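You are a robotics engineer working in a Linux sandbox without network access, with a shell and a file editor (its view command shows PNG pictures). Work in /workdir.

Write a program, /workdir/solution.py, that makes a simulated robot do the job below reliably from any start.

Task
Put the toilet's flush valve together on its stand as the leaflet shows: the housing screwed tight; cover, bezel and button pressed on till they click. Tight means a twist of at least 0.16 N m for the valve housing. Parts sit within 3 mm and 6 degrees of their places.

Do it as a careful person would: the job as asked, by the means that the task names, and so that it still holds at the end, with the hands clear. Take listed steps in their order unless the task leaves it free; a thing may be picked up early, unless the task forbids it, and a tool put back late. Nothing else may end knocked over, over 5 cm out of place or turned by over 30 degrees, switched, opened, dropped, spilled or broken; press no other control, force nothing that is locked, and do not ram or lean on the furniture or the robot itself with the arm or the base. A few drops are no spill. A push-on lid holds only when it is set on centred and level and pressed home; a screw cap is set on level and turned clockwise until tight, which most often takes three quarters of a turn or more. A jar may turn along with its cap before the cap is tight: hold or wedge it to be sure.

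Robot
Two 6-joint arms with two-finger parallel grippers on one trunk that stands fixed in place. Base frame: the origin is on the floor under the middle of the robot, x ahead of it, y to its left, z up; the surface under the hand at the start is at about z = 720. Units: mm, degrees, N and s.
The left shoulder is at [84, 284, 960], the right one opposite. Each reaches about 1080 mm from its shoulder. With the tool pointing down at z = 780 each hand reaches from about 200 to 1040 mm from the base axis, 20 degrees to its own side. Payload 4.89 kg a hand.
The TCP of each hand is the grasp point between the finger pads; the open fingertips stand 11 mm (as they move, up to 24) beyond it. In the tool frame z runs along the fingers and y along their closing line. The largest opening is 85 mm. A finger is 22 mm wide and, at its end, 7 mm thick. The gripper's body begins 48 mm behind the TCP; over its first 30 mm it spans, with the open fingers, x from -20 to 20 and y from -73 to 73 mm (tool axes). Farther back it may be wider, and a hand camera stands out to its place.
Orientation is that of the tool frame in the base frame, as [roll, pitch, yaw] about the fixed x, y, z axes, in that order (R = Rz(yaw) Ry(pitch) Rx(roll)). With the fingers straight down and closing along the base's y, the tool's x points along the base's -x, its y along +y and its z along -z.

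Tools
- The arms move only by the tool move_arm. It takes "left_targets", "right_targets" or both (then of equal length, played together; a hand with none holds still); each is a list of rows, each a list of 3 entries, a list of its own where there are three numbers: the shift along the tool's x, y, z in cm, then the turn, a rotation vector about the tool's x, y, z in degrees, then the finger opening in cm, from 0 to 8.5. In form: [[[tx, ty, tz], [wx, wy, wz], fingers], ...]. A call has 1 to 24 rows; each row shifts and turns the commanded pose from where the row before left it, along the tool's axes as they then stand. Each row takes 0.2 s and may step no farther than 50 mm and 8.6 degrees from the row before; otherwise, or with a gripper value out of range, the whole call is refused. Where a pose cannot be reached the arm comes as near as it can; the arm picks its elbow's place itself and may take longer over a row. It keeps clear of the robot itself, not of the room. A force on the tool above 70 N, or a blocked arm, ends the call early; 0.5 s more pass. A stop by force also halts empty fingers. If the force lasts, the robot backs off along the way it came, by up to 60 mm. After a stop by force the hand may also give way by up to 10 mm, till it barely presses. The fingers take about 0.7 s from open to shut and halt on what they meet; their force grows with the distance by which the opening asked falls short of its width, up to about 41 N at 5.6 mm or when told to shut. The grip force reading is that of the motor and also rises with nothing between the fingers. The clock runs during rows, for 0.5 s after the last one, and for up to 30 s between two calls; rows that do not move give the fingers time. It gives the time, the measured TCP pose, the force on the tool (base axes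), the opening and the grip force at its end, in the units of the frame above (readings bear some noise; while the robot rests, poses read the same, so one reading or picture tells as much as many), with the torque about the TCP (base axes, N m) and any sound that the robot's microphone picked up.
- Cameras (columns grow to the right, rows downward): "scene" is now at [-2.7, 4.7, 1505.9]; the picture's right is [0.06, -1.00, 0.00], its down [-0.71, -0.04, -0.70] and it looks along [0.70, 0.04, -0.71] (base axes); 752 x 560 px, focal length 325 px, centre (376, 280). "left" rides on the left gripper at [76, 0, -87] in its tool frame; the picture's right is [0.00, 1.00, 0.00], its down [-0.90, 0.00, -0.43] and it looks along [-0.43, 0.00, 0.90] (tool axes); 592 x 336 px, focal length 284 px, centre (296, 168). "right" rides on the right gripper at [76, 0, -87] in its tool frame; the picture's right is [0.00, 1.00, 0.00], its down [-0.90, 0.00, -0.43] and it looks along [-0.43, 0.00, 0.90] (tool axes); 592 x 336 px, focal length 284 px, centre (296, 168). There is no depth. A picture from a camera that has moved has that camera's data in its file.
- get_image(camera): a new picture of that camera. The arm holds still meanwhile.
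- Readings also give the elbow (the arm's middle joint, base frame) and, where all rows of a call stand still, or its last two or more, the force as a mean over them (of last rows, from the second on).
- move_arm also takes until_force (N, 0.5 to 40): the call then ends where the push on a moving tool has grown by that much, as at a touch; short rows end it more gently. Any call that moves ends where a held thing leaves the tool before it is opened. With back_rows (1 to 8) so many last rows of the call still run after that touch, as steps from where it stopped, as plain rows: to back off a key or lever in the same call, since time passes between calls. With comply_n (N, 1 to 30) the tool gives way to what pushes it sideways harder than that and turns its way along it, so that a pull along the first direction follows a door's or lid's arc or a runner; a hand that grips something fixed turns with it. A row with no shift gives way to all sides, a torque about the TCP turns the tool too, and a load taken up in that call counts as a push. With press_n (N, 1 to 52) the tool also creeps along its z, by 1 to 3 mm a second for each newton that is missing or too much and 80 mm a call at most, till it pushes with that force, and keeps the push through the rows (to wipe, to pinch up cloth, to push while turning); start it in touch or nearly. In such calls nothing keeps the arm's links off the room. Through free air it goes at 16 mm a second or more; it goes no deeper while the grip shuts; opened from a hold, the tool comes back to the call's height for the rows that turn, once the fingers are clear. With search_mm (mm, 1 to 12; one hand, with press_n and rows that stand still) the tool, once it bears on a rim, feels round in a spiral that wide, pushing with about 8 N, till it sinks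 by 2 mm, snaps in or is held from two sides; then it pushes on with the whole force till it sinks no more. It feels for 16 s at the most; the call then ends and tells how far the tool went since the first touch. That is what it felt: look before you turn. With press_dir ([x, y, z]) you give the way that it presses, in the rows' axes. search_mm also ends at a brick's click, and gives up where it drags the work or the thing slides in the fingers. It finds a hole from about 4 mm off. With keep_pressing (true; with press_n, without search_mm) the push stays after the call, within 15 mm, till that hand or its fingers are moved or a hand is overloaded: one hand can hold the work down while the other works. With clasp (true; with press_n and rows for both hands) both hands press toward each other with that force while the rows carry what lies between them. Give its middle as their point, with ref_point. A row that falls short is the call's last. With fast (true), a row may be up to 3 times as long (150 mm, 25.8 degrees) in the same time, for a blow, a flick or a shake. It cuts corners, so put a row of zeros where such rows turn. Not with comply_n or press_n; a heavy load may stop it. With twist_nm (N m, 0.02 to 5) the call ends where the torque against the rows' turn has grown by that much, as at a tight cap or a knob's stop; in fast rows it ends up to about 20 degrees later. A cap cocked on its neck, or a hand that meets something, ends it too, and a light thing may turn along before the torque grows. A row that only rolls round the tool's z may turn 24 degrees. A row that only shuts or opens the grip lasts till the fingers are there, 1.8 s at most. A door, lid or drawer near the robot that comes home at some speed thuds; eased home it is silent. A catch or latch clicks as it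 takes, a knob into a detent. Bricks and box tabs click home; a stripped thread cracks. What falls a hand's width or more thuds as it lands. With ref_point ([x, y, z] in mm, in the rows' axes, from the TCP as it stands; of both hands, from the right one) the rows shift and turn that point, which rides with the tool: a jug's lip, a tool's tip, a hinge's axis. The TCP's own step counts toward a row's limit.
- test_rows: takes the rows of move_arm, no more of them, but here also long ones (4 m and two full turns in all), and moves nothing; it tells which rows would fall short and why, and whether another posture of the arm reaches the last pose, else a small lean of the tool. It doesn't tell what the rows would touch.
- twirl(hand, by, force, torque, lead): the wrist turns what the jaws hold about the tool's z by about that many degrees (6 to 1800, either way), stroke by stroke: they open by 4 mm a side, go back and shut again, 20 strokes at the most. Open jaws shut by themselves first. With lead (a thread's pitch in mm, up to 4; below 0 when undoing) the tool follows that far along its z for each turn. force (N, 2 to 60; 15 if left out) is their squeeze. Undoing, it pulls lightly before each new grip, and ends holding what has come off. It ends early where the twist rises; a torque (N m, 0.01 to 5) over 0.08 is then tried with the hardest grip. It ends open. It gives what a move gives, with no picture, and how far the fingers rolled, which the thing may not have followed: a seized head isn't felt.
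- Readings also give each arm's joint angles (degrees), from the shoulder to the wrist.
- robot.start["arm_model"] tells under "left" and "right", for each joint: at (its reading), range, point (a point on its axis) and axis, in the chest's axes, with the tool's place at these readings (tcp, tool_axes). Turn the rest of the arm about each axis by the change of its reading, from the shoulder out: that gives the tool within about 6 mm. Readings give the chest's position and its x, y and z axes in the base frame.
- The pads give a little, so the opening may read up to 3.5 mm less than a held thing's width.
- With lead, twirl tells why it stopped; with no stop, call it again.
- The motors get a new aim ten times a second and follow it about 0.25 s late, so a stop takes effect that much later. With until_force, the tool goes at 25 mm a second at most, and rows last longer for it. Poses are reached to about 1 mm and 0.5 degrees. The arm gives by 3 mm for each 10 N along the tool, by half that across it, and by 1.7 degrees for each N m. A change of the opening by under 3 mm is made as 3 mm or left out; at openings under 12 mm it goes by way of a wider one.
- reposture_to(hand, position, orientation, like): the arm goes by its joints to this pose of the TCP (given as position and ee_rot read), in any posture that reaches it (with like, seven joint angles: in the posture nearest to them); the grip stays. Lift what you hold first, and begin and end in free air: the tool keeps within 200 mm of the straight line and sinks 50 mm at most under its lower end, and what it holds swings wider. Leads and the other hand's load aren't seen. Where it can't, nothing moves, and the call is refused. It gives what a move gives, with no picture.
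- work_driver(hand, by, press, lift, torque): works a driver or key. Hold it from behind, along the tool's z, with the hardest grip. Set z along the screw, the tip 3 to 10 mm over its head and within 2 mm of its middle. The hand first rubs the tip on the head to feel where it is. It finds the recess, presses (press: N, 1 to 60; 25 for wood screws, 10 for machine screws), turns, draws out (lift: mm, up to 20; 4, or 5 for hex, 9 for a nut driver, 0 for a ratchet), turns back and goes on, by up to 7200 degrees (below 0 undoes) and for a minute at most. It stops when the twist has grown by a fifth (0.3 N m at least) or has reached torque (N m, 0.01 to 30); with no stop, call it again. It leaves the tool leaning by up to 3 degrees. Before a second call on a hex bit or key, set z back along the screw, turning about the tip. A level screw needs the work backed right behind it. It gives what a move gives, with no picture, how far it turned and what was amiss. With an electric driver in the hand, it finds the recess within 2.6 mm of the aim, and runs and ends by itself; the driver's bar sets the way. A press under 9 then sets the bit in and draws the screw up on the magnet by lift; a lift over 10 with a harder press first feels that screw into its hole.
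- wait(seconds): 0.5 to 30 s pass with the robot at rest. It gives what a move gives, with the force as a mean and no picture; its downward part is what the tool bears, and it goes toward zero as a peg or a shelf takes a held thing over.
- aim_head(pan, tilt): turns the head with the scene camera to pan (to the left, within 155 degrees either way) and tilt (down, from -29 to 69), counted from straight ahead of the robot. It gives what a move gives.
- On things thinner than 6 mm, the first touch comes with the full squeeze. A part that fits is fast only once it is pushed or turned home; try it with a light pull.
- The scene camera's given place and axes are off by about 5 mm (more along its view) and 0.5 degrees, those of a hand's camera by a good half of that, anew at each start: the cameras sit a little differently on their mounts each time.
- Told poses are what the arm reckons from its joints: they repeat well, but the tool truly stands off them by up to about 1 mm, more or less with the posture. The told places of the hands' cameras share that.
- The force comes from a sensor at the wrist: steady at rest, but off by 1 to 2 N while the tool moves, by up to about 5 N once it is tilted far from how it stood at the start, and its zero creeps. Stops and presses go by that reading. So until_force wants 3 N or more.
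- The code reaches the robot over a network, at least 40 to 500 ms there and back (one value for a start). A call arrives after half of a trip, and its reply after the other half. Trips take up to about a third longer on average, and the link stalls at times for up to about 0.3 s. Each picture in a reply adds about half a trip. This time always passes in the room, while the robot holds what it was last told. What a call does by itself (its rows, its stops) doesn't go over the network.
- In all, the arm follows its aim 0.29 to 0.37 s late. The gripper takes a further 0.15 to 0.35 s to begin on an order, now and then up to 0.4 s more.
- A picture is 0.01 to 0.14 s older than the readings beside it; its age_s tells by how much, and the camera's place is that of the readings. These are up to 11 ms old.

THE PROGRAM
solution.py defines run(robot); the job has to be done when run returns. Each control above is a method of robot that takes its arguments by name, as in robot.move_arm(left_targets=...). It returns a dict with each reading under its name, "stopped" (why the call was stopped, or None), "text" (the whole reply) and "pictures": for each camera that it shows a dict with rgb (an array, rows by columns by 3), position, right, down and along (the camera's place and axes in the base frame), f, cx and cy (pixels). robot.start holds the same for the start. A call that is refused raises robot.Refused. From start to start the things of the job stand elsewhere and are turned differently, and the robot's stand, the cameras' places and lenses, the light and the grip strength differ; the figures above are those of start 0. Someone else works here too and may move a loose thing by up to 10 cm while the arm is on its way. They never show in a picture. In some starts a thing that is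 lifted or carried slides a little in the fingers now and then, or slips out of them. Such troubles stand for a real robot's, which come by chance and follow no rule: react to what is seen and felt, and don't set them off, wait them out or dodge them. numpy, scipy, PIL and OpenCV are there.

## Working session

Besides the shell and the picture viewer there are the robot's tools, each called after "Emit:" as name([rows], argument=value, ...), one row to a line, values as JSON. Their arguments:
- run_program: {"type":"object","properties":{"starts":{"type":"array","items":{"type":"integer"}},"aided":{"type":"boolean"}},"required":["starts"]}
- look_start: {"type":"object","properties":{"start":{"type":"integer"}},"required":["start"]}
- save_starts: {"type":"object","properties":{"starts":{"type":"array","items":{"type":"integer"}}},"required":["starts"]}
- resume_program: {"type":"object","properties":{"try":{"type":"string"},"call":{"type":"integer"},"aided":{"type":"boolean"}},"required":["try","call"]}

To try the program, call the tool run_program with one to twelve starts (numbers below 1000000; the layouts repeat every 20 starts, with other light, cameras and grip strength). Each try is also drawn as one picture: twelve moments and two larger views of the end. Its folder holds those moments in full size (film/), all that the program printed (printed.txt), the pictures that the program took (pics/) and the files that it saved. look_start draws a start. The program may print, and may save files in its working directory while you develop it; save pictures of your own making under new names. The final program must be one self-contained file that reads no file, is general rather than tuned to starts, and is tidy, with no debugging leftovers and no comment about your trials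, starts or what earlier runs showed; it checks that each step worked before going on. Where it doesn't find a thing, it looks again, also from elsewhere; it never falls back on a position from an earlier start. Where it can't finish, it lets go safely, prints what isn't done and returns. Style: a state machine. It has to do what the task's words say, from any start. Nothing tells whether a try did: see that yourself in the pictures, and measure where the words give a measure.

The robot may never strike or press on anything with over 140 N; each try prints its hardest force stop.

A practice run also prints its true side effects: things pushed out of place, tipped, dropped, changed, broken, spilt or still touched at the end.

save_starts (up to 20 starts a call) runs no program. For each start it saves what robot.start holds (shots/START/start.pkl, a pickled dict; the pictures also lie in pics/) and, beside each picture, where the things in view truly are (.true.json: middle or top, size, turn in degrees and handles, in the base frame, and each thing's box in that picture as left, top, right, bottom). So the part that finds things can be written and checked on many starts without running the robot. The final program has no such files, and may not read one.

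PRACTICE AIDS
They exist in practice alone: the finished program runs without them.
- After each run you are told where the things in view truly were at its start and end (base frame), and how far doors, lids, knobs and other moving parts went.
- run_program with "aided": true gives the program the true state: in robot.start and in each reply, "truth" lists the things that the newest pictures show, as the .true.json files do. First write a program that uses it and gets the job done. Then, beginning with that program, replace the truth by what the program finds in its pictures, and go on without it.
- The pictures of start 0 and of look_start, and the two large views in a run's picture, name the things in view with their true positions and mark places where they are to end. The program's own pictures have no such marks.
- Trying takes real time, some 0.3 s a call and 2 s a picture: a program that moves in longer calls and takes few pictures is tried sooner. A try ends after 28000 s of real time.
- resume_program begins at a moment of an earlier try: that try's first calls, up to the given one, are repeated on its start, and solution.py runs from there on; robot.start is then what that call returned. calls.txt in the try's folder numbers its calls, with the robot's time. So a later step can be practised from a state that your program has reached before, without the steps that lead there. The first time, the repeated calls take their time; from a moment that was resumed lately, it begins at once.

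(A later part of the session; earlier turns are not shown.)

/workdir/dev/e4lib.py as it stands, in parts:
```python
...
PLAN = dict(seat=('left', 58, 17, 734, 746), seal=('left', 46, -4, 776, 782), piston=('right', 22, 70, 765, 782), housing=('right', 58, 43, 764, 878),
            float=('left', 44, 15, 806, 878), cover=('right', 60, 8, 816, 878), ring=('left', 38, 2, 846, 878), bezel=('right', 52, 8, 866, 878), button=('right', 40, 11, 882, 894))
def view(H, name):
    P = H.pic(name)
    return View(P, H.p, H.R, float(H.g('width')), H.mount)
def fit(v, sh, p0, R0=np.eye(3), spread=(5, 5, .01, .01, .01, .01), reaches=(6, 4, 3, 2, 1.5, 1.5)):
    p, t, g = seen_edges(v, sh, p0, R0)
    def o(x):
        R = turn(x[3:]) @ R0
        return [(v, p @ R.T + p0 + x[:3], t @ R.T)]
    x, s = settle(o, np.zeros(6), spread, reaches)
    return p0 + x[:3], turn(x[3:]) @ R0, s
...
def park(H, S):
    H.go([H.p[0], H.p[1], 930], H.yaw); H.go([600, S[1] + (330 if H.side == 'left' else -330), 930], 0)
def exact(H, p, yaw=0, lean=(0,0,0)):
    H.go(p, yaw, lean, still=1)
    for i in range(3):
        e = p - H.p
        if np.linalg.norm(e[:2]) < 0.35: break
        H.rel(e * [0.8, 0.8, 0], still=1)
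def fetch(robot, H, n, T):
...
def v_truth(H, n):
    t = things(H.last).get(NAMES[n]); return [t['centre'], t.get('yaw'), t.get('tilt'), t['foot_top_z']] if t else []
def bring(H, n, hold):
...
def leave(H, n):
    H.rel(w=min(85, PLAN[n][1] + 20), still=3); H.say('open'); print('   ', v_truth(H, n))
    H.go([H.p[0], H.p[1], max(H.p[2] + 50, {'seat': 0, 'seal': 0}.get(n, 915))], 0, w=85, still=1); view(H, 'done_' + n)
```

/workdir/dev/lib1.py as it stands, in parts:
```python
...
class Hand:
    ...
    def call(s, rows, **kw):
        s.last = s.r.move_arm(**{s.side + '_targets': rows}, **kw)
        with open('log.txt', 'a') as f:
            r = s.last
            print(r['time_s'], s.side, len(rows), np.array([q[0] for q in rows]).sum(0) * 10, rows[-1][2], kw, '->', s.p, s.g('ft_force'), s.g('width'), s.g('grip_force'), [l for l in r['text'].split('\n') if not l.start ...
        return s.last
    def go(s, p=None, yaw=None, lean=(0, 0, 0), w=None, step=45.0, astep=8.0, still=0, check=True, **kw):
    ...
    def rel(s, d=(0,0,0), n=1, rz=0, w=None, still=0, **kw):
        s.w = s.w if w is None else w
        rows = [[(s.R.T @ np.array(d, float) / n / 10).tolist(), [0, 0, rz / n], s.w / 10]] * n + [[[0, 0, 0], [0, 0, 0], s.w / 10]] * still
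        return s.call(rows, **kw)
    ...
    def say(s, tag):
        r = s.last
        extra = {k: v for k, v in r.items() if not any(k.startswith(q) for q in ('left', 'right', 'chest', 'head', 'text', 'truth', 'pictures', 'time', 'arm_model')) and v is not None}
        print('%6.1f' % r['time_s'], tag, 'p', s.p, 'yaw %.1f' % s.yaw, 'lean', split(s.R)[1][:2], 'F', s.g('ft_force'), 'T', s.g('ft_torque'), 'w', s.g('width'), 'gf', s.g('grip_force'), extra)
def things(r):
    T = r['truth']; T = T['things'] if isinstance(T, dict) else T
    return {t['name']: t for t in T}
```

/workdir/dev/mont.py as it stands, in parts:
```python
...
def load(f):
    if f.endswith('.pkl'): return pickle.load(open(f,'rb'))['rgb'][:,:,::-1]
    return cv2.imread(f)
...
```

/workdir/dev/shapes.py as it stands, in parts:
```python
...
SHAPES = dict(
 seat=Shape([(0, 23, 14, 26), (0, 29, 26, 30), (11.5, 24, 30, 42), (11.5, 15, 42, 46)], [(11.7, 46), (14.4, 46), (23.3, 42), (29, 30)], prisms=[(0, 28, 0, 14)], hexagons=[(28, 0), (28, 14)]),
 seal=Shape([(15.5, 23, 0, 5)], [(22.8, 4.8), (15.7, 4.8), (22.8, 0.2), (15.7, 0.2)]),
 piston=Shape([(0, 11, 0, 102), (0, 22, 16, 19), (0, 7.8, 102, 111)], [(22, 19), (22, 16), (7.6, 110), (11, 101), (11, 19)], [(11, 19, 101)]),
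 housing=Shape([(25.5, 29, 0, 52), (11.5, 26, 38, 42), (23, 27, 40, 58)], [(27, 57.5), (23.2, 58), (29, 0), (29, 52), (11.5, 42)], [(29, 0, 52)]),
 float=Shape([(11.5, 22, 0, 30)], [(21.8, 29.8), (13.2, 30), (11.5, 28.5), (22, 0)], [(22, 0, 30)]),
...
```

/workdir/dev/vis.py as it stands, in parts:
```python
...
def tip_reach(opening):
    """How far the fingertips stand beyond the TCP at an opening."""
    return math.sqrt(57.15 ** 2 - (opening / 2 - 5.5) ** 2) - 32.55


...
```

View /workdir/pics/m.jpg

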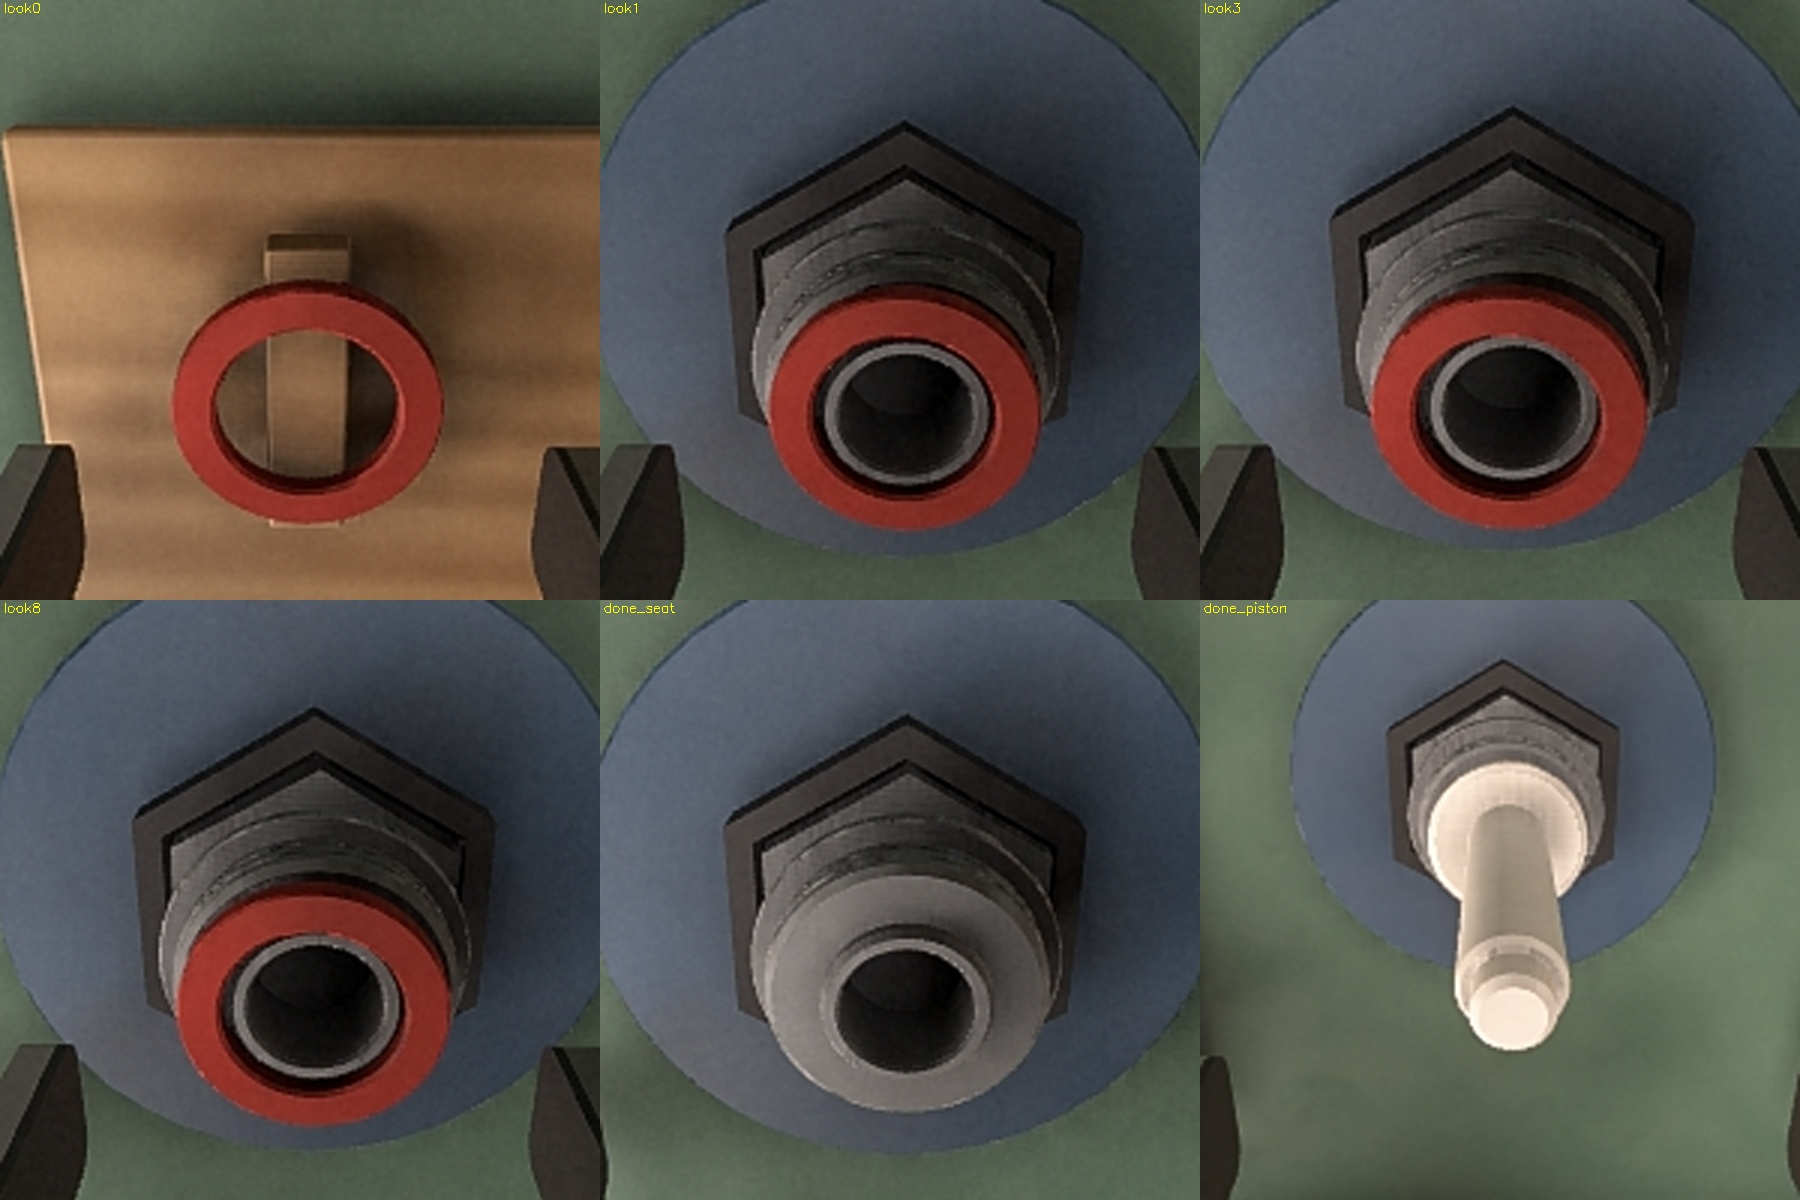

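```bash
cd /workdir; cat > dev/e7.py <<'EOF'
def run(robot):
    T = things(robot.start)
    L = Hand(robot, 'left'); L.mount = np.array([-0.974, -0.461, 3.582, 0.248, -0.105, -0.023]); L.stand = np.array([684.66, 120.26, 720.])
    Rr = Hand(robot, 'right'); Rr.mount = np.array([-2.337,0.843,-8.701,0.405,0.077,0.094]); Rr.stand = np.array([685.15,119.39,720.])
    T0 = {'valve piston': dict(centre=[0,0,0])}
    H = L
    p = np.array([670, 290.2, 737.])
    H.go([p[0], p[1], p[2] + 45], 0, w=66, still=1)
    v = view(H, 'look_seal'); p, R, s = fit(v, SHAPES['seal'], p); print('seen', p, s)
    H.go([p[0], p[1] + 17, p[2] + 40], 0, w=19, still=2)
    exact(H, np.array([p[0], p[1] + 17, p[2] + 1.2 + tip_reach(12)]))
    H.rel(w=6, still=3); off = p - H.p
    H.go([H.p[0], H.p[1], 830], 0, step=15, still=1); view(H, 'held_seal')
    seat = np.array([684.3, 120.3, 0.])
    H.go(seat + [0, 0, 800] - off, 0)
    exact(H, seat + [0, 0, 785] - off)
    H.rel([0, 0, -10], n=5, until_force=4); print('  touch', H.p + off, v_truth(H, 'seal'))
    H.rel(w=18, still=3); H.rel([0, 0, 25]); print('  left', v_truth(H, 'seal'))
    H.go([684, 120, 830], 0, w=85, still=1); view(H, 'done_seal')
    park(L, L.stand); H = Rr
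    H.go([760, -100, 930], 0, still=1); r = robot.get_image(camera='right'); T = things(r); print(list(T))
    for n in ('piston', 'housing'):
        hold = fetch(robot, H, n, T)
        bring(H, n, hold)
        if n != 'housing': leave(H, n); print('  seal', v_truth(H, 'seal'))
    view(H, 'set_housing')
    H.rel(w=75, still=3); H.go([H.p[0], H.p[1], 838], 120, still=1)
    for k in range(4):
        H.rel(w=0, still=2); H.say('grip')
        r = H.rel(rz=240, n=16, press_n=8, twist_nm=0.25); H.say('turn'); print('    ', v_truth(H, 'housing'), things(H.last)['valve stand']['yaw'], things(H.last).get('valve seat', {}).get('yaw'))
        print(r['text'])
        if r['stopped']: break
        H.rel(w=75, still=3); H.go([H.p[0], H.p[1], 838], 120, still=1)
    H.last = robot.wait(seconds=0.5); H.say('wait')
    print(things(H.last))
    H.rel(w=75, still=3); H.go([H.p[0], H.p[1], 915], 0, w=85, still=1); view(H, 'done_housing')
EOF
cat dev/lib1.py dev/vis.py dev/shapes.py dev/e4lib.py dev/e7.py > solution.py; python3 -c "
import json;d=json.load(open('shots/0/pics/000_right.true.json'));print(json.dumps(d)[:3000])"; sed -n 40,46p runs/008_start0/calls.txt
```

```text
{"time_s": 0.0, "things": [{"name": "valve stand", "centre": [685.0, 120.0, 732.0], "size": [140.0, 140.0, 24.0], "yaw": -90.0, "tilt": 0, "foot_top_z": [720.0, 744.0], "box": [379, 131, 466, 208]}, {"name": "valve seat", "centre": [775.0, 290.0, 752.0], "size": [58.0, 65.0, 46.0], "yaw": -90.0, "tilt": 0, "foot_top_z": [729.0, 775.0], "box": [488, 201, 538, 241]}, {"name": "rubber seal", "centre": [670.0, 290.0, 739.0], "size": [46.0, 46.0, 5.0], "yaw": -90.0, "tilt": 0, "foot_top_z": [737.0, 742.0], "box": [515, 153, 546, 179]}, {"name": "valve piston", "centre": [787.0, -40.0, 787.0], "size": [44.0, 44.0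, 111.0], "yaw": -90.0, "tilt": 0, "foot_top_z": [732.0, 843.0], "box": [313, 218, 338, 271]}, {"name": "valve float", "centre": [775.0, 390.0, 744.0], "size": [44.0, 44.0, 30.0], "yaw": -90.0, "tilt": 0, "foot_top_z": [729.0, 759.0], "box": [548, 206, 589, 236]}, {"name": "spacer ring", "centre": [670.0, 390.0, 735.0], "size": [38.0, 38.0, 12.0], "yaw": -90.0, "tilt": 0, "foot_top_z": [729.0, 741.0], "box": [574, 153, 592, 177]}, {"name": "valve housing", "centre": [789.0, -164.0, 758.0], "size": [58.0, 58.0, 58.0], "yaw": -90.0, "tilt": 0, "foot_top_z": [729.0, 787.0], "box": [237, 210, 273, 256]}, {"name": "valve cover", "centre": [661.0, -164.0, 744.0], "size": [60.0, 60.0, 30.0], "yaw": -90.0, "tilt": 0, "foot_top_z": [729.0, 759.0], "box": [231, 142, 271, 184]}, {"name": "button bezel", "centre": [661.0, -36.0, 742.0], "size": [52.0, 52.0, 26.0], "yaw": -90.0, "tilt": 0, "foot_top_z": [729.0, 755.0], "box": [315, 147, 349, 180]}, {"name": "flush button", "centre": [725.0, -96.0, 738.0], "size": [40.0, 40.0, 19.0], "yaw": -90.0, "tilt": 0, "foot_top_z": [729.0, 748.0], "box": [282, 183, 306, 208]}, {"name": "seal board", "centre": [725.0, 340.0, 728.0], "size": [200.0, 200.0, 17.0], "yaw": -90.0, "tilt": 0, "foot_top_z": [720.0, 737.0], "box": [470, 137, 592, 237]}, {"name": "housing board", "centre": [725.0, -100.0, 734.0], "size": [200.0, 200.0, 28.0], "yaw": -90.0, "tilt": 0, "foot_top_z": [720.0, 748.0], "box": [229, 137, 354, 238]}]}
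40 57.8 s get_image
41 59.2 s move_arm
42 61.6 s move_arm
43 64.2 s move_arm
44 64.2 s get_image
45 65.6 s move_arm
46 67.3 s move_arm
```

Emit:
resume_program(try="008_start0", call=43, aided=true)

```text
start 0: the program ran to its end; ended at 184 s after 71 calls; force stops 0; side effects: none; picture: runs/013_start0/film.png
truly, at the start (base frame, mm): valve stand middle [685.0, 120.0, 732.0], turned -90.0 degrees; valve seat middle [775.0, 290.0, 752.0], turned -90.0 degrees; rubber seal middle [670.0, 290.0, 739.0], turned -90.0 degrees; valve piston middle [787.0, -40.0, 787.0], turned -90.0 degrees; valve float middle [775.0, 390.0, 744.0], turned -90.0 degrees; spacer ring middle [670.0, 390.0, 735.0], turned -90.0 degrees; valve housing middle [789.0, -164.0, 758.0], turned -90.0 degrees; valve cover middle [661.0, -164.0, 744.0], turned -90.0 degrees; button bezel middle [661.0, -36.0, 742.0], turned -90.0 degrees; flush button middle [725.0, -96.0, 738.0], turned -90.0 degrees; seal board middle [725.0, 340.0, 728.0], turned -90.0 degrees; housing board middle [725.0, -100.0, 734.0], turned -90.0 degrees
truly, at the end (base frame, mm): valve stand middle [685.0, 120.0, 732.0], turned -94.0 degrees; valve seat middle [685.0, 120.0, 757.0], turned -91.0 degrees; rubber seal middle [684.0, 120.0, 780.0], turned -92.0 degrees; valve piston middle [685.0, 120.0, 822.0], turned -91.0 degrees; valve float middle [775.0, 390.0, 744.0], turned -90.0 degrees; spacer ring middle [670.0, 390.0, 735.0], turned -90.0 degrees; valve housing middle [685.0, 120.0, 793.0], turned 94.0 degrees; valve cover middle [661.0, -164.0, 744.0], turned -90.0 degrees; button bezel middle [661.0, -36.0, 742.0], turned -90.0 degrees; flush button middle [725.0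, -96.0, 738.0], turned -90.0 degrees; seal board middle [725.0, 340.0, 728.0], turned -90.0 degrees; housing board middle [725.0, -100.0, 734.0], turned -90.0 degrees; flush valve leaflet middle [998.0, 147.0, 853.0], turned -91.0 degrees
 1207.0]
right joints allow a turn about the tool's z of: [200.0, -140.0]
chest position: [0.1, -0.1, 960.0]
chest axes: [[1.0, 0.0, 0.0], [0.0, 1.0, -0.0001], [0.0, 0.0001, 1.0]]
head pan, tilt: [3.2, 45.5]
stopped in row 6 (right hand): the torque grew by the amount asked; the commanded pose is now the measured one
 179.2 wait p [685.3 120.7 836.6] yaw 59.3 lean [0.05 0.09] F [1.5 1.9 1. ] T [ 0.18  0.   -0.29] w 52.0 gf 39.7 {}
{'valve stand': {'name': 'valve stand', 'centre': [685.0, 120.0, 732.0], 'size': [140.0, 140.0, 24.0], 'yaw': -94.0, 'tilt': 0, 'foot_top_z': [720.0, 744.0]}, 'valve seat': {'name': 'valve seat', 'centre': [685.0, 120.0, 757.0], 'size': [58.0, 65.0, 46.0], 'yaw': -91.0, 'tilt': 0, 'foot_top_z': [734.0, 780.0]}, 'rubber seal': {'name': 'rubber seal', 'centre': [684.0, 120.0, 780.0], 'size': [46.0, 46.0, 5.0], 'yaw': -92.0, 'tilt': 0, 'foot_top_z': [777.0, 782.0]}, 'valve piston': {'name': 'valve piston', 'centre': [685.0, 120.0, 822.0], 'size': [44.0, 44.0, 111.0], 'yaw': -91.0, 'tilt': 0, 'foot_top_z': [766.0, 877.0]}, 'valve float': {'name': 'valve float', 'centre': [775.0, 390.0, 744.0], 'size': [44.0, 44.0, 30.0], 'yaw': -90.0, 'tilt': 0, 'foot_top_z': [729.0, 759.0]}, 'spacer ring': {'name': 'spacer ring', 'centre': [670.0, 390.0, 735.0], 'size': [38.0, 38.0, 12.0], 'yaw': -90.0, 'tilt': 0, 'foot_top_z': [729.0, 741.0]}, 'valve housing': {'name': 'valve housing', 'centre': [685.0, 120.0, 793.0], 'size': [58.0, 58.0, 58.0], 'yaw': 94.0, 'tilt': 0, 'foot_top_z': [764.0, 822.0]}, 'valve cover': {'name': 'valve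 cover', 'centre': [661.0, -164.0, 744.0], 'size': [60.0, 60.0, 30.0], 'yaw': -90.0, 'tilt': 0, 'foot_top_z': [729.0, 759.0]}, 'button bezel': {'name': 'button bezel', 'centre': [661.0, -36.0, 742.0], 'size': [52.0, 52.0, 26.0], 'yaw': -90.0, 'tilt': 0, 'foot_top_z': [729.0, 755.0]}, 'flush button': {'name': 'flush button', 'centre': [725.0, -96.0, 738.0], 'size': [40.0, 40.0, 19.0], 'yaw': -90.0, 'tilt': 0, 'foot_top_z': [729.0, 748.0]}, 'seal board': {'name': 'seal board', 'centre': [725.0, 340.0, 728.0], 'size': [200.0, 200.0, 17.0], 'yaw': -90.0, 'tilt': 0, 'foot_top_z': [720.0, 737.0]}, 'housing board': {'name': 'housing board', 'centre': [725.0, -100.0, 734.0], 'size': [200.0, 200.0, 28.0], 'yaw': -90.0, 'tilt': 0, 'foot_top_z': [720.0, 748.0]}, 'flush valve leaflet': {'name': 'flush valve leaflet', 'centre': [998.0, 147.0, 853.0], 'size': [420.0, 193.0, 265.0], 'yaw': -91.0, 'tilt': 0, 'foot_top_z': [720.0, 985.0]}}
```

```bash
cd /workdir; cut -c1-260 runs/013_start0/printed.txt | grep -v "^left\|^chest\|^head" | head -120; cat runs/013_start0/calls.txt | tail -30; tail -14 runs/013_start0/log.txt | cut -c1-330
```

```text
seen [669.86 290.   737.  ] 0.8994082840236687
  touch [684.36 120.1  778.8 ] [[684.0, 120.0, 781.0], -91.0, 0, [779.0, 784.0]]
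  left [[684.0, 120.0, 780.0], -91.0, 3, [776.0, 784.0]]
['valve stand', 'valve seat', 'rubber seal', 'valve piston', 'valve float', 'spacer ring', 'valve housing', 'valve cover', 'button bezel', 'flush button', 'housing board', 'seal board', 'flush valve leaflet']
piston seen [786.63 -40.61 732.  ] [-0.37 -0.61 -0.  ] 0.8663366336633663
 100.8 down p [787.  -40.2 826.1] yaw -0.0 lean [-0.  -0.1] F [-0.1 -0.4  0.9] T [ 0.06 -0.01  0.01] w 42.4 gf 0.1 {}
 103.1 grip p [787.  -40.2 826.2] yaw -0.0 lean [-0.  -0.1] F [ 0.2 -0.4  0.9] T [0.06 0.02 0.01] w 22.1 gf 39.0 {}
piston gripped [ 0.4  -0.74 94.37] 0.7643312101910829
 106.4 over p [685.  119.1 900.6] yaw -0.0 lean [0.2 0.2] F [ 0.5 -0.3 -0.2] T [0.04 0.06 0.  ] w 22.1 gf 40.3 {}
piston held [ 0.21 -0.58 93.32] [ 0.26 -0.34 -0.02] 0.8607594936708861 [[685.0, 119.0, 862.0], -90.0, 0, [806.0, 918.0]]
 108.9 aligned p [685.8 120.  880.4] yaw 0.0 lean [ 0.2 -0.1] F [ 0.2 -0.7  0. ] T [0.09 0.03 0.  ] w 22.1 gf 40.0 {}
 111.5 touch p [685.8 120.4 860.2] yaw 0.0 lean [ 0.2 -0.1] F [0. 0. 1.] T [0.03 0.01 0.  ] w 22.1 gf 39.8 {'stopped': "stopped in row 9 (right hand): the force on the tool changed by as much as was asked; the commanded pose now lies on the row's line, as far 
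   foot [685.57 119.99 765.83] [[686.0, 120.0, 822.0], -90.0, 0, [766.0, 877.0]]
 113.4 open p [685.8 120.5 860.2] yaw -0.0 lean [-0.3 -0.1] F [0.3 0.4 0.6] T [-0.04  0.05  0.01] w 42.4 gf 0.0 {}
    [[686.0, 120.0, 822.0], -90.0, 0, [766.0, 877.0]]
  seal [[685.0, 120.0, 780.0], -91.0, 0, [777.0, 782.0]]
housing seen [ 789.11 -164.66  729.  ] [ 0.11 -0.66 -0.  ] 0.6815286624203821
 121.5 down p [ 789.3 -164.5  791.3] yaw 0.0 lean [-0.2  0.2] F [ 0.5 -0.4  1. ] T [0.06 0.07 0.02] w 78.1 gf 0.1 {}
 123.8 grip p [ 789.  -164.5  791.8] yaw 0.0 lean [ 0.3 -0.3] F [ 0.3 -0.6  1.7] T [0.07 0.04 0.01] w 57.9 gf 40.0 {}
housing gripped [-0.11 -0.89 62.87] 0.6655405405405406
 128.5 over p [686.2 120.1 948.8] yaw 0.0 lean [-0.1 -0. ] F [ 0.9 -0.5  0. ] T [ 0.07  0.11 -0.01] w 57.9 gf 40.2 {}
housing held [ 0.62 -0.43 63.44] [-0.05  0.98 -2.1 ] 0.7372013651877133 [[686.0, 120.0, 915.0], -90.0, 0, [886.0, 944.0]]
 129.7 aligned p [685.2 120.  945.6] yaw 0.0 lean [-0.1 -0. ] F [ 0.3 -0.1  0.4] T [0.02 0.04 0.01] w 57.9 gf 40.2 {}
 135.2 touch p [685.5 119.9 832.8] yaw 0.0 lean [-0.1 -0. ] F [0.6 0.1 2. ] T [-0.02  0.09  0.01] w 57.9 gf 39.6 {'stopped': "stopped in row 24 (right hand): the force on the tool changed by as much as was asked; the commanded pose now lies on the row's line, 
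   foot [685.61 118.9  769.93] [[685.0, 120.0, 799.0], -90.0, 0, [770.0, 828.0]]
 143.1 grip p [684.5 120.3 837.5] yaw 119.7 lean [0.09 0.05] F [ 0.1 -0.7  0.5] T [ 0.1   0.04 -0.02] w 57.6 gf 40.2 {}
 147.0 turn p [685.  119.7 834.6] yaw -120.3 lean [ 0.09 -0.05] F [-1.3 -3.1  7. ] T [-0.06  0.11  0.04] w 57.6 gf 40.8 {}
     [[685.0, 120.0, 797.0], 30.0, 0, [767.0, 826.0]] -90.0 -92.0
time_s: 147.0
right_position: [685.0, 119.7, 834.6]
right_ee_rot: [180.0, -0.1, 59.7]
right_ft_force: [-1.3, -3.1, 7.0]
right_ft_torque: [-0.06, 0.11, 0.04]
right_width: 57.6
right_grip_force: 40.8
right_joint angles: [31.5, 54.3, 0.0, 55.2, 109.6, 89.9, 151.8]
right_elbow: [350.9, -234.0, 1208.0]
right joints allow a turn about the tool's z of: [20.0, -320.0]
 159.8 grip p [684.5 120.5 834.7] yaw 120.2 lean [-0.19  0.12] F [-0.1 -0.4  0.5] T [ 0.05 -0.02  0.  ] w 57.9 gf 40.8 {}
 163.8 turn p [685.1 119.6 832.1] yaw -119.7 lean [ 0.04 -0.14] F [-1.9 -1.7  8.1] T [ 0.01 -0.01  0.04] w 57.9 gf 41.3 {}
     [[685.0, 120.0, 794.0], 150.0, 0, [765.0, 823.0]] -90.0 -92.0
time_s: 163.8
right_position: [685.1, 119.6, 832.1]
right_ee_rot: [179.9, -0.1, 60.3]
right_ft_force: [-1.9, -1.7, 8.1]
right_ft_torque: [0.01, -0.01, 0.04]
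right_width: 57.9
right_grip_force: 41.3
right_joint angles: [31.5, 54.5, 0.0, 55.4, 109.9, 90.0, 151.2]
right_elbow: [351.0, -233.2, 1207.0]
right joints allow a turn about the tool's z of: [20.0, -320.0]
 176.4 grip p [685.  120.3 837.1] yaw 120.0 lean [-0.19  0.12] F [-0.7 -1.   4.4] T [ 0.03  0.07 -0.02] w 52.0 gf 40.8 {}
 178.2 turn p [685.3 120.8 836.6] yaw 59.2 lean [0.05 0.09] F [1.3 1.5 1.1] T [ 0.15 -0.03 -0.3 ] w 52.0 gf 39.6 {'stopped': 'stopped in row 6 (right hand): the torque grew by the amount asked; the commanded pose is now the measured one', 'stopped in row 6 (ri
     [[685.0, 120.0, 793.0], 94.0, 0, [764.0, 822.0]] -94.0 -91.0
time_s: 178.2
right_position: [685.3, 120.8, 836.6]
right_ee_rot: [179.9, 0.0, -120.8]
right_ft_force: [1.3, 1.5, 1.1]
right_ft_torque: [0.15, -0.03, -0.3]
right_width: 52.0
right_grip_force: 39.6
right_joint angles: [31.5, 54.4, 0.0, 54.7, 109.1, 89.9, -27.7]
right_elbow: [351.0, -233.2, 1207.0]
right joints allow a turn about the tool's z of: [200.0, -140.0]
stopped in row 6 (right hand): the torque grew by the amount asked; the commanded pose is now the measured one
 179.2 wait p [685.3 120.7 836.6] yaw 59.3 lean [0.05 0.09] F [1.5 1.9 1. ] T [ 0.18  0.   -0.29] w 52.0 gf 39.7 {}
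{'valve stand': {'name': 'valve stand', 'centre': [685.0, 120.0, 732.0], 'size': [140.0, 140.0, 24.0], 'yaw': -94.0, 'tilt': 0, 'foot_top_z': [720.0, 744.0]}, 'valve seat': {'name': 'valve seat', 'centre': [685.0, 120.0, 757.0], 'size': [58.0, 65.0, 46.0], 'ya
85 118.5 s move_arm
86 120.0 s move_arm
87 120.1 s get_image
88 121.5 s move_arm
89 123.8 s move_arm
90 123.8 s get_image
91 126.0 s move_arm
92 128.5 s move_arm
93 128.6 s get_image
94 129.7 s move_arm
95 135.2 s move_arm
96 135.3 s get_image
97 137.3 s move_arm
98 141.4 s move_arm
99 143.1 s move_arm
100 147.0 s move_arm
101 149.5 s move_arm
102 155.0 s move_arm
103 157.3 s move_arm
104 159.8 s move_arm
105 163.8 s move_arm
106 166.3 s move_arm
107 171.8 s move_arm
108 173.9 s move_arm
109 176.4 s move_arm
110 178.2 s move_arm
111 179.2 s wait
112 181.3 s move_arm
113 183.8 s move_arm
114 183.9 s get_image
143.1 right 3 [0. 0. 0.] 0.0 {} -> [684.5 120.3 837.5] [ 0.1 -0.7  0.5] 57.6 40.2 []
147.0 right 16 [0. 0. 0.] 0.0 {'press_n': 8, 'twist_nm': 0.25} -> [685.  119.7 834.6] [-1.3 -3.1  7. ] 57.6 40.8 []
149.5 right 4 [0. 0. 0.] 7.5 {} -> [684.9 119.6 834.6] [ 0.4 -0.1  0.6] 75.5 0.0 []
155.0 right 24 [ 0.    0.   -2.63] 7.5 {} -> [685.2 120.6 833.7] [ 0.  -0.2  0.4] 75.5 0.1 []
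157.3 right 8 [-0.   -0.   -0.77] 7.5 {} -> [684.6 120.3 834.6] [-0.3  0.   0.2] 75.5 0.1 []
159.8 right 3 [0. 0. 0.] 0.0 {} -> [684.5 120.5 834.7] [-0.1 -0.4  0.5] 57.9 40.8 []
163.8 right 16 [0. 0. 0.] 0.0 {'press_n': 8, 'twist_nm': 0.25} -> [685.1 119.6 832.1] [-1.9 -1.7  8.1] 57.9 41.3 []
166.3 right 4 [0. 0. 0.] 7.5 {} -> [685.1 119.5 832.1] [-0.4 -0.3  0.8] 75.5 0.1 []
171.8 right 24 [ 0.    0.   -4.72] 7.5 {} -> [685.  120.1 833.6] [ 0.1 -0.4  0.1] 75.5 0.1 []
173.9 right 7 [-0.   -0.   -1.18] 7.5 {} -> [684.9 120.4 834.9] [0. 0. 0.] 75.5 0.1 []
176.4 right 3 [0. 0. 0.] 0.0 {} -> [685.  120.3 837.1] [-0.7 -1.   4.4] 52.0 40.8 []
178.2 right 16 [0. 0. 0.] 0.0 {'press_n': 8, 'twist_nm': 0.25} -> [685.3 120.8 836.6] [1.3 1.5 1.1] 52.0 39.6 ['stopped in row 6 (right hand): the torque grew by the amount asked; the commanded pose is now the measured one']
181.3 right 4 [0. 0. 0.] 7.5 {} -> [685.8 120.4 836.6] [ 0.2 -0.4  0.5] 74.9 0.0 []
183.8 right 9 [  0.02   0.07 -78.4 ] 8.5 {} -> [685.4 120.6 914.8] [ 0.2 -0.2  0.4] 84.8 0.2 []
```

```bash
cd /workdir; cat > dev/e8.py <<'EOF'
def yaws(H):
    T = things(H.last); return [T[k]['yaw'] for k in ('valve housing', 'valve seat', 'valve stand')], T['valve housing']['foot_top_z'], T['valve piston']['foot_top_z']
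def run(robot):
    H = Hand(robot, 'right'); H.mount = np.array([-2.337,0.843,-8.701,0.405,0.077,0.094]); H.stand = np.array([685.15,119.39,720.]); H.w = 75
    H.rel(still=1); H.say('start')
    H.rel([0, 0, -15], n=15, until_force=4); H.say('palm'); H.rel(still=2); H.say('palm')
    H.go([685, 120.2, 840], 120, still=1); H.go([685, 120.2, 831.5], 120, still=1); H.say('at')
    H.rel(w=0, still=2); H.say('grip')
    H.rel(rz=40, n=4, press_n=8, still=1); H.say('turn'); print(yaws(H))
    for k in range(14):
        H.rel(rz=3, n=1, still=2); H.say('step'); print(yaws(H))
    H.rel(w=75, still=3); H.say('open'); print(yaws(H))
    H.go([H.p[0], H.p[1], 915], 0, w=85, still=1); view(H, 'done_housing')
EOF
cat dev/lib1.py dev/vis.py dev/shapes.py dev/e4lib.py dev/e8.py > solution.py
```

```text
(no output)
```

Emit:
resume_program(try="013_start0", call=108, aided=true)

```text
start 0: the program ran to its end; ended at 208 s after 24 calls; force stops 0; side effects: none; picture: runs/014_start0/film.png
truly, at the start (base frame, mm): valve stand middle [685.0, 120.0, 732.0], turned -90.0 degrees; valve seat middle [775.0, 290.0, 752.0], turned -90.0 degrees; rubber seal middle [670.0, 290.0, 739.0], turned -90.0 degrees; valve piston middle [787.0, -40.0, 787.0], turned -90.0 degrees; valve float middle [775.0, 390.0, 744.0], turned -90.0 degrees; spacer ring middle [670.0, 390.0, 735.0], turned -90.0 degrees; valve housing middle [789.0, -164.0, 758.0], turned -90.0 degrees; valve cover middle [661.0, -164.0, 744.0], turned -90.0 degrees; button bezel middle [661.0, -36.0, 742.0], turned -90.0 degrees; flush button middle [725.0, -96.0, 738.0], turned -90.0 degrees; seal board middle [725.0, 340.0, 728.0], turned -90.0 degrees; housing board middle [725.0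, -100.0, 734.0], turned -90.0 degrees
truly, at the end (base frame, mm): valve stand middle [685.0, 120.0, 732.0], turned -102.0 degrees; valve seat middle [685.0, 120.0, 757.0], turned -105.0 degrees; rubber seal middle [684.0, 120.0, 780.0], turned -106.0 degrees; valve piston middle [686.0, 120.0, 822.0], turned -105.0 degrees; valve float middle [775.0, 390.0, 744.0], turned -90.0 degrees; spacer ring middle [670.0, 390.0, 735.0], turned -90.0 degrees; valve housing middle [685.0, 120.0, 793.0], turned 75.0 degrees; valve cover middle [661.0, -164.0, 744.0], turned -90.0 degrees; button bezel middle [661.0, -36.0, 742.0], turned -90.0 degrees; flush button middle [725.0, -96.0, 738.0], turned -90.0 degrees; seal board middle [725.0, 340.0, 728.0], turned -90.0 degrees; housing board middle [725.0, -100.0, 734.0], turned -90.0 degrees; flush valve leaflet middle [998.0, 147.0, 853.0], turned -91.0 degrees
 -92.0, -90.0], [764.0, 823.0], [766.0, 877.0])
 187.9 step p [685.5 120.2 831.2] yaw 74.1 lean [ 0.26 -0.18] F [-1.9 -2.2  7.8] T [0.01 0.1  0.16] w 57.6 gf 40.6 {}
([104.0, -93.0, -90.0], [764.0, 823.0], [766.0, 877.0])
 189.2 step p [685.5 120.2 831.2] yaw 71.1 lean [ 0.16 -0.16] F [-1.9 -1.8  8.1] T [-0.03  0.1   0.22] w 57.6 gf 40.2 {}
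([101.0, -93.0, -90.0], [764.0, 823.0], [766.0, 877.0])
 190.6 step p [685.5 120.2 831.2] yaw 68.3 lean [ 0.19 -0.07] F [-2.4 -1.7  8.3] T [0.   0.02 0.25] w 57.6 gf 40.1 {}
([98.0, -93.0, -90.0], [764.0, 823.0], [766.0, 877.0])
 191.8 step p [685.5 120.2 831.2] yaw 65.2 lean [ 0.14 -0.17] F [-2.  -1.7  8. ] T [-0.01  0.06  0.28] w 57.6 gf 40.7 {}
([95.0, -93.0, -90.0], [764.0, 823.0], [766.0, 877.0])
 193.2 step p [685.5 120.2 831.1] yaw 62.3 lean [ 0.13 -0.18] F [-2.2 -2.   7.9] T [0.04 0.03 0.31] w 57.6 gf 40.7 {}
([93.0, -93.0, -90.0], [764.0, 823.0], [766.0, 877.0])
 194.4 step p [685.4 120.2 831.1] yaw 59.5 lean [ 0.04 -0.14] F [-2.5 -1.5  7.6] T [-0.02  0.03  0.31] w 57.6 gf 40.1 {}
([90.0, -93.0, -90.0], [764.0, 823.0], [766.0, 877.0])
 195.7 step p [685.7 120.1 831. ] yaw 56.4 lean [ 0.31 -0.08] F [-1.7 -2.4  7.6] T [-0.05 -0.14  0.39] w 57.3 gf 40.4 {}
([87.0, -93.0, -90.0], [764.0, 823.0], [766.0, 877.0])
 197.0 step p [685.8 120.1 830.9] yaw 54.0 lean [0.28 0.04] F [-1.2 -1.5  7.1] T [ 0.01 -0.1   0.7 ] w 56.8 gf 39.6 {}
([87.0, -93.0, -90.0], [764.0, 822.0], [766.0, 877.0])
 198.3 step p [685.4 120.4 830.5] yaw 51.2 lean [ 0.25 -0.33] F [ 0.1 -0.9  7.5] T [-0.03 -0.02  0.83] w 56.8 gf 39.2 {}
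([86.0, -94.0, -91.0], [764.0, 822.0], [766.0, 877.0])
 199.6 step p [685.7 120.9 830.5] yaw 48.4 lean [0.14 0.01] F [ 0.  -0.2  5.6] T [-0.06 -0.03  0.79] w 57.3 gf 39.3 {}
([83.0, -96.0, -94.0], [764.0, 822.0], [766.0, 877.0])
 200.9 step p [685.6 120.6 830.4] yaw 45.0 lean [0.07 0.07] F [-0.6 -0.9  5.2] T [-0.11 -0.03  0.75] w 57.3 gf 39.7 {}
([80.0, -100.0, -97.0], [764.0, 822.0], [766.0, 877.0])
 202.2 step p [685.7 120.8 830.3] yaw 42.2 lean [ 0.07 -0.07] F [-0.3 -0.6  5.9] T [-0.03  0.06  0.78] w 57.3 gf 39.3 {}
([78.0, -102.0, -99.0], [764.0, 822.0], [766.0, 877.0])
 203.5 step p [685.6 120.6 830.3] yaw 39.0 lean [0.08 0.06] F [-1.  -1.1  5.9] T [-0.07 -0.07  0.72] w 57.3 gf 39.8 {}
([75.0, -105.0, -102.0], [764.0, 822.0], [766.0, 877.0])
 205.9 open p [685.5 120.5 830.3] yaw 39.2 lean [0.08 0.06] F [-0.2 -0.3  1.1] T [ 0.04 -0.01  0.01] w 75.2 gf 0.1 {}
([75.0, -105.0, -102.0], [764.0, 822.0], [766.0, 877.0])
```

```bash
cd /workdir; cut -c1-200 runs/014_start0/printed.txt
```

```text
 175.0 start p [685.1 120.5 834.8] yaw 120.0 lean [-0.14  0.04] F [ 0.  -0.2  0.1] T [0.04 0.02 0.01] w 75.5 gf 0.0 {}
 177.7 palm p [685.1 120.4 828.7] yaw 120.0 lean [-0.14  0.04] F [-0.2 -0.5  0.7] T [0.09 0.01 0.03] w 75.5 gf 0.0 {'stopped': "stopped in row 10 (right hand): the force on the tool changed by as much
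 178.9 palm p [685.1 120.4 828.7] yaw 120.0 lean [-0.14  0.04] F [ 0.1 -0.2  0.5] T [0.04 0.05 0.02] w 75.5 gf 0.0 {}
 181.1 at p [685.6 120.3 831.5] yaw 120.0 lean [0.4  0.11] F [-0.4  0.4  0.9] T [-0.05 -0.05  0.01] w 75.5 gf 0.0 {}
 183.7 grip p [685.5 120.2 831.8] yaw 120.0 lean [0.4  0.11] F [-0.4 -0.1  0.6] T [-0.01 -0.02  0.02] w 57.6 gf 40.7 {}
 185.3 turn p [685.6 120.2 831.3] yaw 79.7 lean [ 0.3  -0.05] F [-1.6 -1.7  8.1] T [-0.01 -0.07  0.12] w 57.6 gf 40.7 {}
([110.0, -92.0, -90.0], [764.0, 823.0], [766.0, 877.0])
 186.7 step p [685.6 120.2 831.3] yaw 77.0 lean [0.31 0.03] F [-1.4 -1.7  8.2] T [ 0.   -0.05  0.12] w 57.6 gf 40.7 {}
([107.0, -92.0, -90.0], [764.0, 823.0], [766.0, 877.0])
 187.9 step p [685.5 120.2 831.2] yaw 74.1 lean [ 0.26 -0.18] F [-1.9 -2.2  7.8] T [0.01 0.1  0.16] w 57.6 gf 40.6 {}
([104.0, -93.0, -90.0], [764.0, 823.0], [766.0, 877.0])
 189.2 step p [685.5 120.2 831.2] yaw 71.1 lean [ 0.16 -0.16] F [-1.9 -1.8  8.1] T [-0.03  0.1   0.22] w 57.6 gf 40.2 {}
([101.0, -93.0, -90.0], [764.0, 823.0], [766.0, 877.0])
 190.6 step p [685.5 120.2 831.2] yaw 68.3 lean [ 0.19 -0.07] F [-2.4 -1.7  8.3] T [0.   0.02 0.25] w 57.6 gf 40.1 {}
([98.0, -93.0, -90.0], [764.0, 823.0], [766.0, 877.0])
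 191.8 step p [685.5 120.2 831.2] yaw 65.2 lean [ 0.14 -0.17] F [-2.  -1.7  8. ] T [-0.01  0.06  0.28] w 57.6 gf 40.7 {}
([95.0, -93.0, -90.0], [764.0, 823.0], [766.0, 877.0])
 193.2 step p [685.5 120.2 831.1] yaw 62.3 lean [ 0.13 -0.18] F [-2.2 -2.   7.9] T [0.04 0.03 0.31] w 57.6 gf 40.7 {}
([93.0, -93.0, -90.0], [764.0, 823.0], [766.0, 877.0])
 194.4 step p [685.4 120.2 831.1] yaw 59.5 lean [ 0.04 -0.14] F [-2.5 -1.5  7.6] T [-0.02  0.03  0.31] w 57.6 gf 40.1 {}
([90.0, -93.0, -90.0], [764.0, 823.0], [766.0, 877.0])
 195.7 step p [685.7 120.1 831. ] yaw 56.4 lean [ 0.31 -0.08] F [-1.7 -2.4  7.6] T [-0.05 -0.14  0.39] w 57.3 gf 40.4 {}
([87.0, -93.0, -90.0], [764.0, 823.0], [766.0, 877.0])
 197.0 step p [685.8 120.1 830.9] yaw 54.0 lean [0.28 0.04] F [-1.2 -1.5  7.1] T [ 0.01 -0.1   0.7 ] w 56.8 gf 39.6 {}
([87.0, -93.0, -90.0], [764.0, 822.0], [766.0, 877.0])
 198.3 step p [685.4 120.4 830.5] yaw 51.2 lean [ 0.25 -0.33] F [ 0.1 -0.9  7.5] T [-0.03 -0.02  0.83] w 56.8 gf 39.2 {}
([86.0, -94.0, -91.0], [764.0, 822.0], [766.0, 877.0])
 199.6 step p [685.7 120.9 830.5] yaw 48.4 lean [0.14 0.01] F [ 0.  -0.2  5.6] T [-0.06 -0.03  0.79] w 57.3 gf 39.3 {}
([83.0, -96.0, -94.0], [764.0, 822.0], [766.0, 877.0])
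 200.9 step p [685.6 120.6 830.4] yaw 45.0 lean [0.07 0.07] F [-0.6 -0.9  5.2] T [-0.11 -0.03  0.75] w 57.3 gf 39.7 {}
([80.0, -100.0, -97.0], [764.0, 822.0], [766.0, 877.0])
 202.2 step p [685.7 120.8 830.3] yaw 42.2 lean [ 0.07 -0.07] F [-0.3 -0.6  5.9] T [-0.03  0.06  0.78] w 57.3 gf 39.3 {}
([78.0, -102.0, -99.0], [764.0, 822.0], [766.0, 877.0])
 203.5 step p [685.6 120.6 830.3] yaw 39.0 lean [0.08 0.06] F [-1.  -1.1  5.9] T [-0.07 -0.07  0.72] w 57.3 gf 39.8 {}
([75.0, -105.0, -102.0], [764.0, 822.0], [766.0, 877.0])
 205.9 open p [685.5 120.5 830.3] yaw 39.2 lean [0.08 0.06] F [-0.2 -0.3  1.1] T [ 0.04 -0.01  0.01] w 75.2 gf 0.1 {}
([75.0, -105.0, -102.0], [764.0, 822.0], [766.0, 877.0])
```

```bash
cd /workdir; tail -3 runs/014_start0/calls.txt; cat > dev/e9.py <<'EOF'
PLAN.update(float=('left', 44, 20, 800, 879), cover=('right', 60, 8, 806, 879), ring=('left', 38, 2, 840, 879), bezel=('right', 52, 13, 856, 879), button=('right', 40, 12, 872, 896))
def run(robot):
    L = Hand(robot, 'left'); L.mount = np.array([-0.974, -0.461, 3.582, 0.248, -0.105, -0.023]); L.stand = np.array([684.9, 120.26, 720.])
    Rr = Hand(robot, 'right'); Rr.mount = np.array([-2.337,0.843,-8.701,0.405,0.077,0.094]); Rr.stand = np.array([685.4,119.5,720.])
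    T = {'valve float': dict(centre=[775, 390], foot_top_z=[729]), 'spacer ring': dict(centre=[670, 390], foot_top_z=[729]), 'valve cover': dict(centre=[661, -164], foot_top_z=[729]),
         'button bezel': dict(centre=[661, -36], foot_top_z=[729]), 'flush button': dict(centre=[725, -96], foot_top_z=[729])}
    Rr.rel(still=1); L.last = Rr.last
    cur = Rr; Hs = dict(left=L, right=Rr)
    for n in ('float', 'cover', 'ring', 'bezel', 'button'):
        H = Hs[PLAN[n][0]]
        if H is not cur: park(cur, cur.stand); H.last = cur.last; cur = H
        hold = fetch(robot, H, n, T)
        bring(H, n, hold)
        view(H, 'set_' + n)
        if n in ('cover', 'bezel', 'button'):
            for f in (5, 10, 15, 20, 25, 30, 35, 40, 45):
                r = H.call([[[0,0,0],[0,0,0],H.w/10]] * 6, press_n=f); H.say('press %d' % f); print('    ', v_truth(H, n), v_truth(H, 'piston'))
                if 'click' in r['text']: print(r['text']); print({k: v for k, v in r.items() if k not in ('text', 'pictures', 'truth')}); break
            view(H, 'pressed_' + n)
        H.rel(w=min(85, PLAN[n][1] + 20), still=3); H.say('open'); print('   ', v_truth(H, n))
        H.go([H.p[0], H.p[1], max(H.p[2] + 40, 915)], 0, w=85, still=1); view(H, 'done_' + n)
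    H.go([H.p[0] + 40, H.p[1], 940], 0, still=1); view(H, 'side0')
    H.go([H.p[0] + 80, H.p[1], 900], 0, still=1); view(H, 'side1')
EOF
cat dev/lib1.py dev/vis.py dev/shapes.py dev/e4lib.py dev/e9.py > solution.py
```

```text
130 205.9 s move_arm
131 207.8 s move_arm
132 207.8 s get_image
```

Emit:
resume_program(try="014_start0", call=131, aided=true)

```text
start 0: the program ran to its end; ended at 397 s after 131 calls; force stops 0; side effects: none; picture: runs/015_start0/film.png
truly, at the start (base frame, mm): valve stand middle [685.0, 120.0, 732.0], turned -90.0 degrees; valve seat middle [775.0, 290.0, 752.0], turned -90.0 degrees; rubber seal middle [670.0, 290.0, 739.0], turned -90.0 degrees; valve piston middle [787.0, -40.0, 787.0], turned -90.0 degrees; valve float middle [775.0, 390.0, 744.0], turned -90.0 degrees; spacer ring middle [670.0, 390.0, 735.0], turned -90.0 degrees; valve housing middle [789.0, -164.0, 758.0], turned -90.0 degrees; valve cover middle [661.0, -164.0, 744.0], turned -90.0 degrees; button bezel middle [661.0, -36.0, 742.0], turned -90.0 degrees; flush button middle [725.0, -96.0, 738.0], turned -90.0 degrees; seal board middle [725.0, 340.0, 728.0], turned -90.0 degrees; housing board middle [725.0, -100.0, 734.0], turned -90.0 degrees
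truly, at the end (base frame, mm): valve stand middle [685.0, 120.0, 732.0], turned -102.0 degrees; valve seat middle [686.0, 121.0, 757.0], turned -102.0 degrees; valve piston middle [686.0, 120.0, 820.0], turned -103.0 degrees; spacer ring middle [686.0, 120.0, 852.0], turned -90.0 degrees; valve housing middle [686.0, 121.0, 793.0], turned 78.0 degrees; valve cover middle [686.0, 121.0, 831.0], turned -89.0 degrees; button bezel middle [686.0, 120.0, 879.0], turned -89.0 degrees; flush button middle [686.0, 120.0, 892.0], turned -90.0 degrees; flush valve leaflet middle [998.0, 147.0, 853.0], turned -91.0 degrees; seal board middle [725.0, 340.0, 728.0], turned -90.0 degrees; housing board middle [725.0, -100.0, 734.0], turned -90.0 degrees
 as was asked; the commanded pose now lies on the row's line, as far along as the tool got"}
   foot [686.02 118.97 883.52] [[685.0, 119.0, 893.0], -90.0, 0, [883.0, 902.0]]
 374.6 press 5 p [685.4 119.4 918.3] yaw 0.0 lean [0. 0.] F [ 0.1 -0.3  4.5] T [0.01 0.04 0.  ] w 40.0 gf 39.4 {}
     [[685.0, 119.0, 893.0], -90.0, 0, [883.0, 902.0]] [[685.0, 120.0, 820.0], -103.0, 0, [765.0, 876.0]]
 376.5 press 10 p [685.7 119.6 918.2] yaw 0.0 lean [ 0.1 -0.1] F [-0.1 -0.5  9.9] T [0.01 0.05 0.01] w 40.0 gf 40.4 {}
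     [[686.0, 120.0, 893.0], -90.0, 0, [883.0, 902.0]] [[685.0, 120.0, 820.0], -103.0, 0, [765.0, 876.0]]
 378.4 press 15 p [685.7 119.9 918.1] yaw 0.0 lean [ 0.1 -0.2] F [ 0.1 -0.4 15. ] T [-0.04  0.11  0.01] w 40.0 gf 40.1 {}
     [[686.0, 120.0, 893.0], -90.0, 0, [883.0, 902.0]] [[685.0, 120.0, 820.0], -103.0, 0, [765.0, 876.0]]
 380.3 press 20 p [685.3 119.9 918. ] yaw 0.0 lean [ 0.2 -0.4] F [ 0.6 -0.5 20.3] T [-0.03  0.08  0.  ] w 40.0 gf 39.8 {}
     [[685.0, 120.0, 893.0], -90.0, 0, [883.0, 902.0]] [[685.0, 120.0, 820.0], -103.0, 0, [765.0, 876.0]]
 382.2 press 25 p [685.6 119.7 918. ] yaw 0.0 lean [ 0.3 -0.5] F [ 0.8  0.2 24. ] T [-0.06  0.19  0.01] w 40.0 gf 39.8 {}
     [[686.0, 120.0, 892.0], -90.0, 0, [883.0, 902.0]] [[685.0, 120.0, 820.0], -103.0, 0, [765.0, 876.0]]
 384.1 press 30 p [686.  119.8 917.8] yaw 0.0 lean [ 0.3 -0.6] F [ 0.   0.1 29.3] T [-0.1   0.19  0.  ] w 40.0 gf 40.0 {}
     [[686.0, 120.0, 892.0], -90.0, 0, [883.0, 902.0]] [[686.0, 120.0, 820.0], -103.0, 0, [765.0, 876.0]]
 386.0 press 35 p [686.1 119.7 916.6] yaw 0.1 lean [ 0.2 -0.7] F [-1.2 -1.  34.5] T [-0.1   0.14  0.01] w 40.0 gf 40.1 {'heard': 'snap'}
     [[686.0, 120.0, 891.0], -90.0, 0, [882.0, 901.0]] [[686.0, 120.0, 820.0], -103.0, 0, [765.0, 876.0]]
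 387.9 press 40 p [686.6 120.1 916.3] yaw 0.1 lean [ 0.5 -0.9] F [-2.3 -1.6 40.8] T [-0.06  0.05  0.03] w 40.0 gf 40.1 {}
     [[687.0, 120.0, 891.0], -90.0, 1, [882.0, 901.0]] [[686.0, 120.0, 820.0], -103.0, 1, [764.0, 876.0]]
 389.8 press 45 p [686.7 120.3 915.6] yaw 0.1 lean [ 0.5 -1. ] F [-1.5 -1.8 44.3] T [-0.04  0.04  0.02] w 40.0 gf 40.7 {}
     [[687.0, 121.0, 891.0], -90.0, 1, [882.0, 901.0]] [[686.0, 120.0, 820.0], -103.0, 1, [764.0, 876.0]]
 392.8 open p [686.9 120.4 916. ] yaw 0.1 lean [ 0.5 -1. ] F [ 0.4 -0.4  0.5] T [0.08 0.07 0.02] w 60.5 gf 0.1 {}
    [[686.0, 120.0, 892.0], -90.0, 0, [882.0, 901.0]]
FELL SHORT [685.7 119.1 930.1] [686.9 120.4 956. ]
FELL SHORT [787.9 118.7 908.8] [805.4 119.4 900. ]
```

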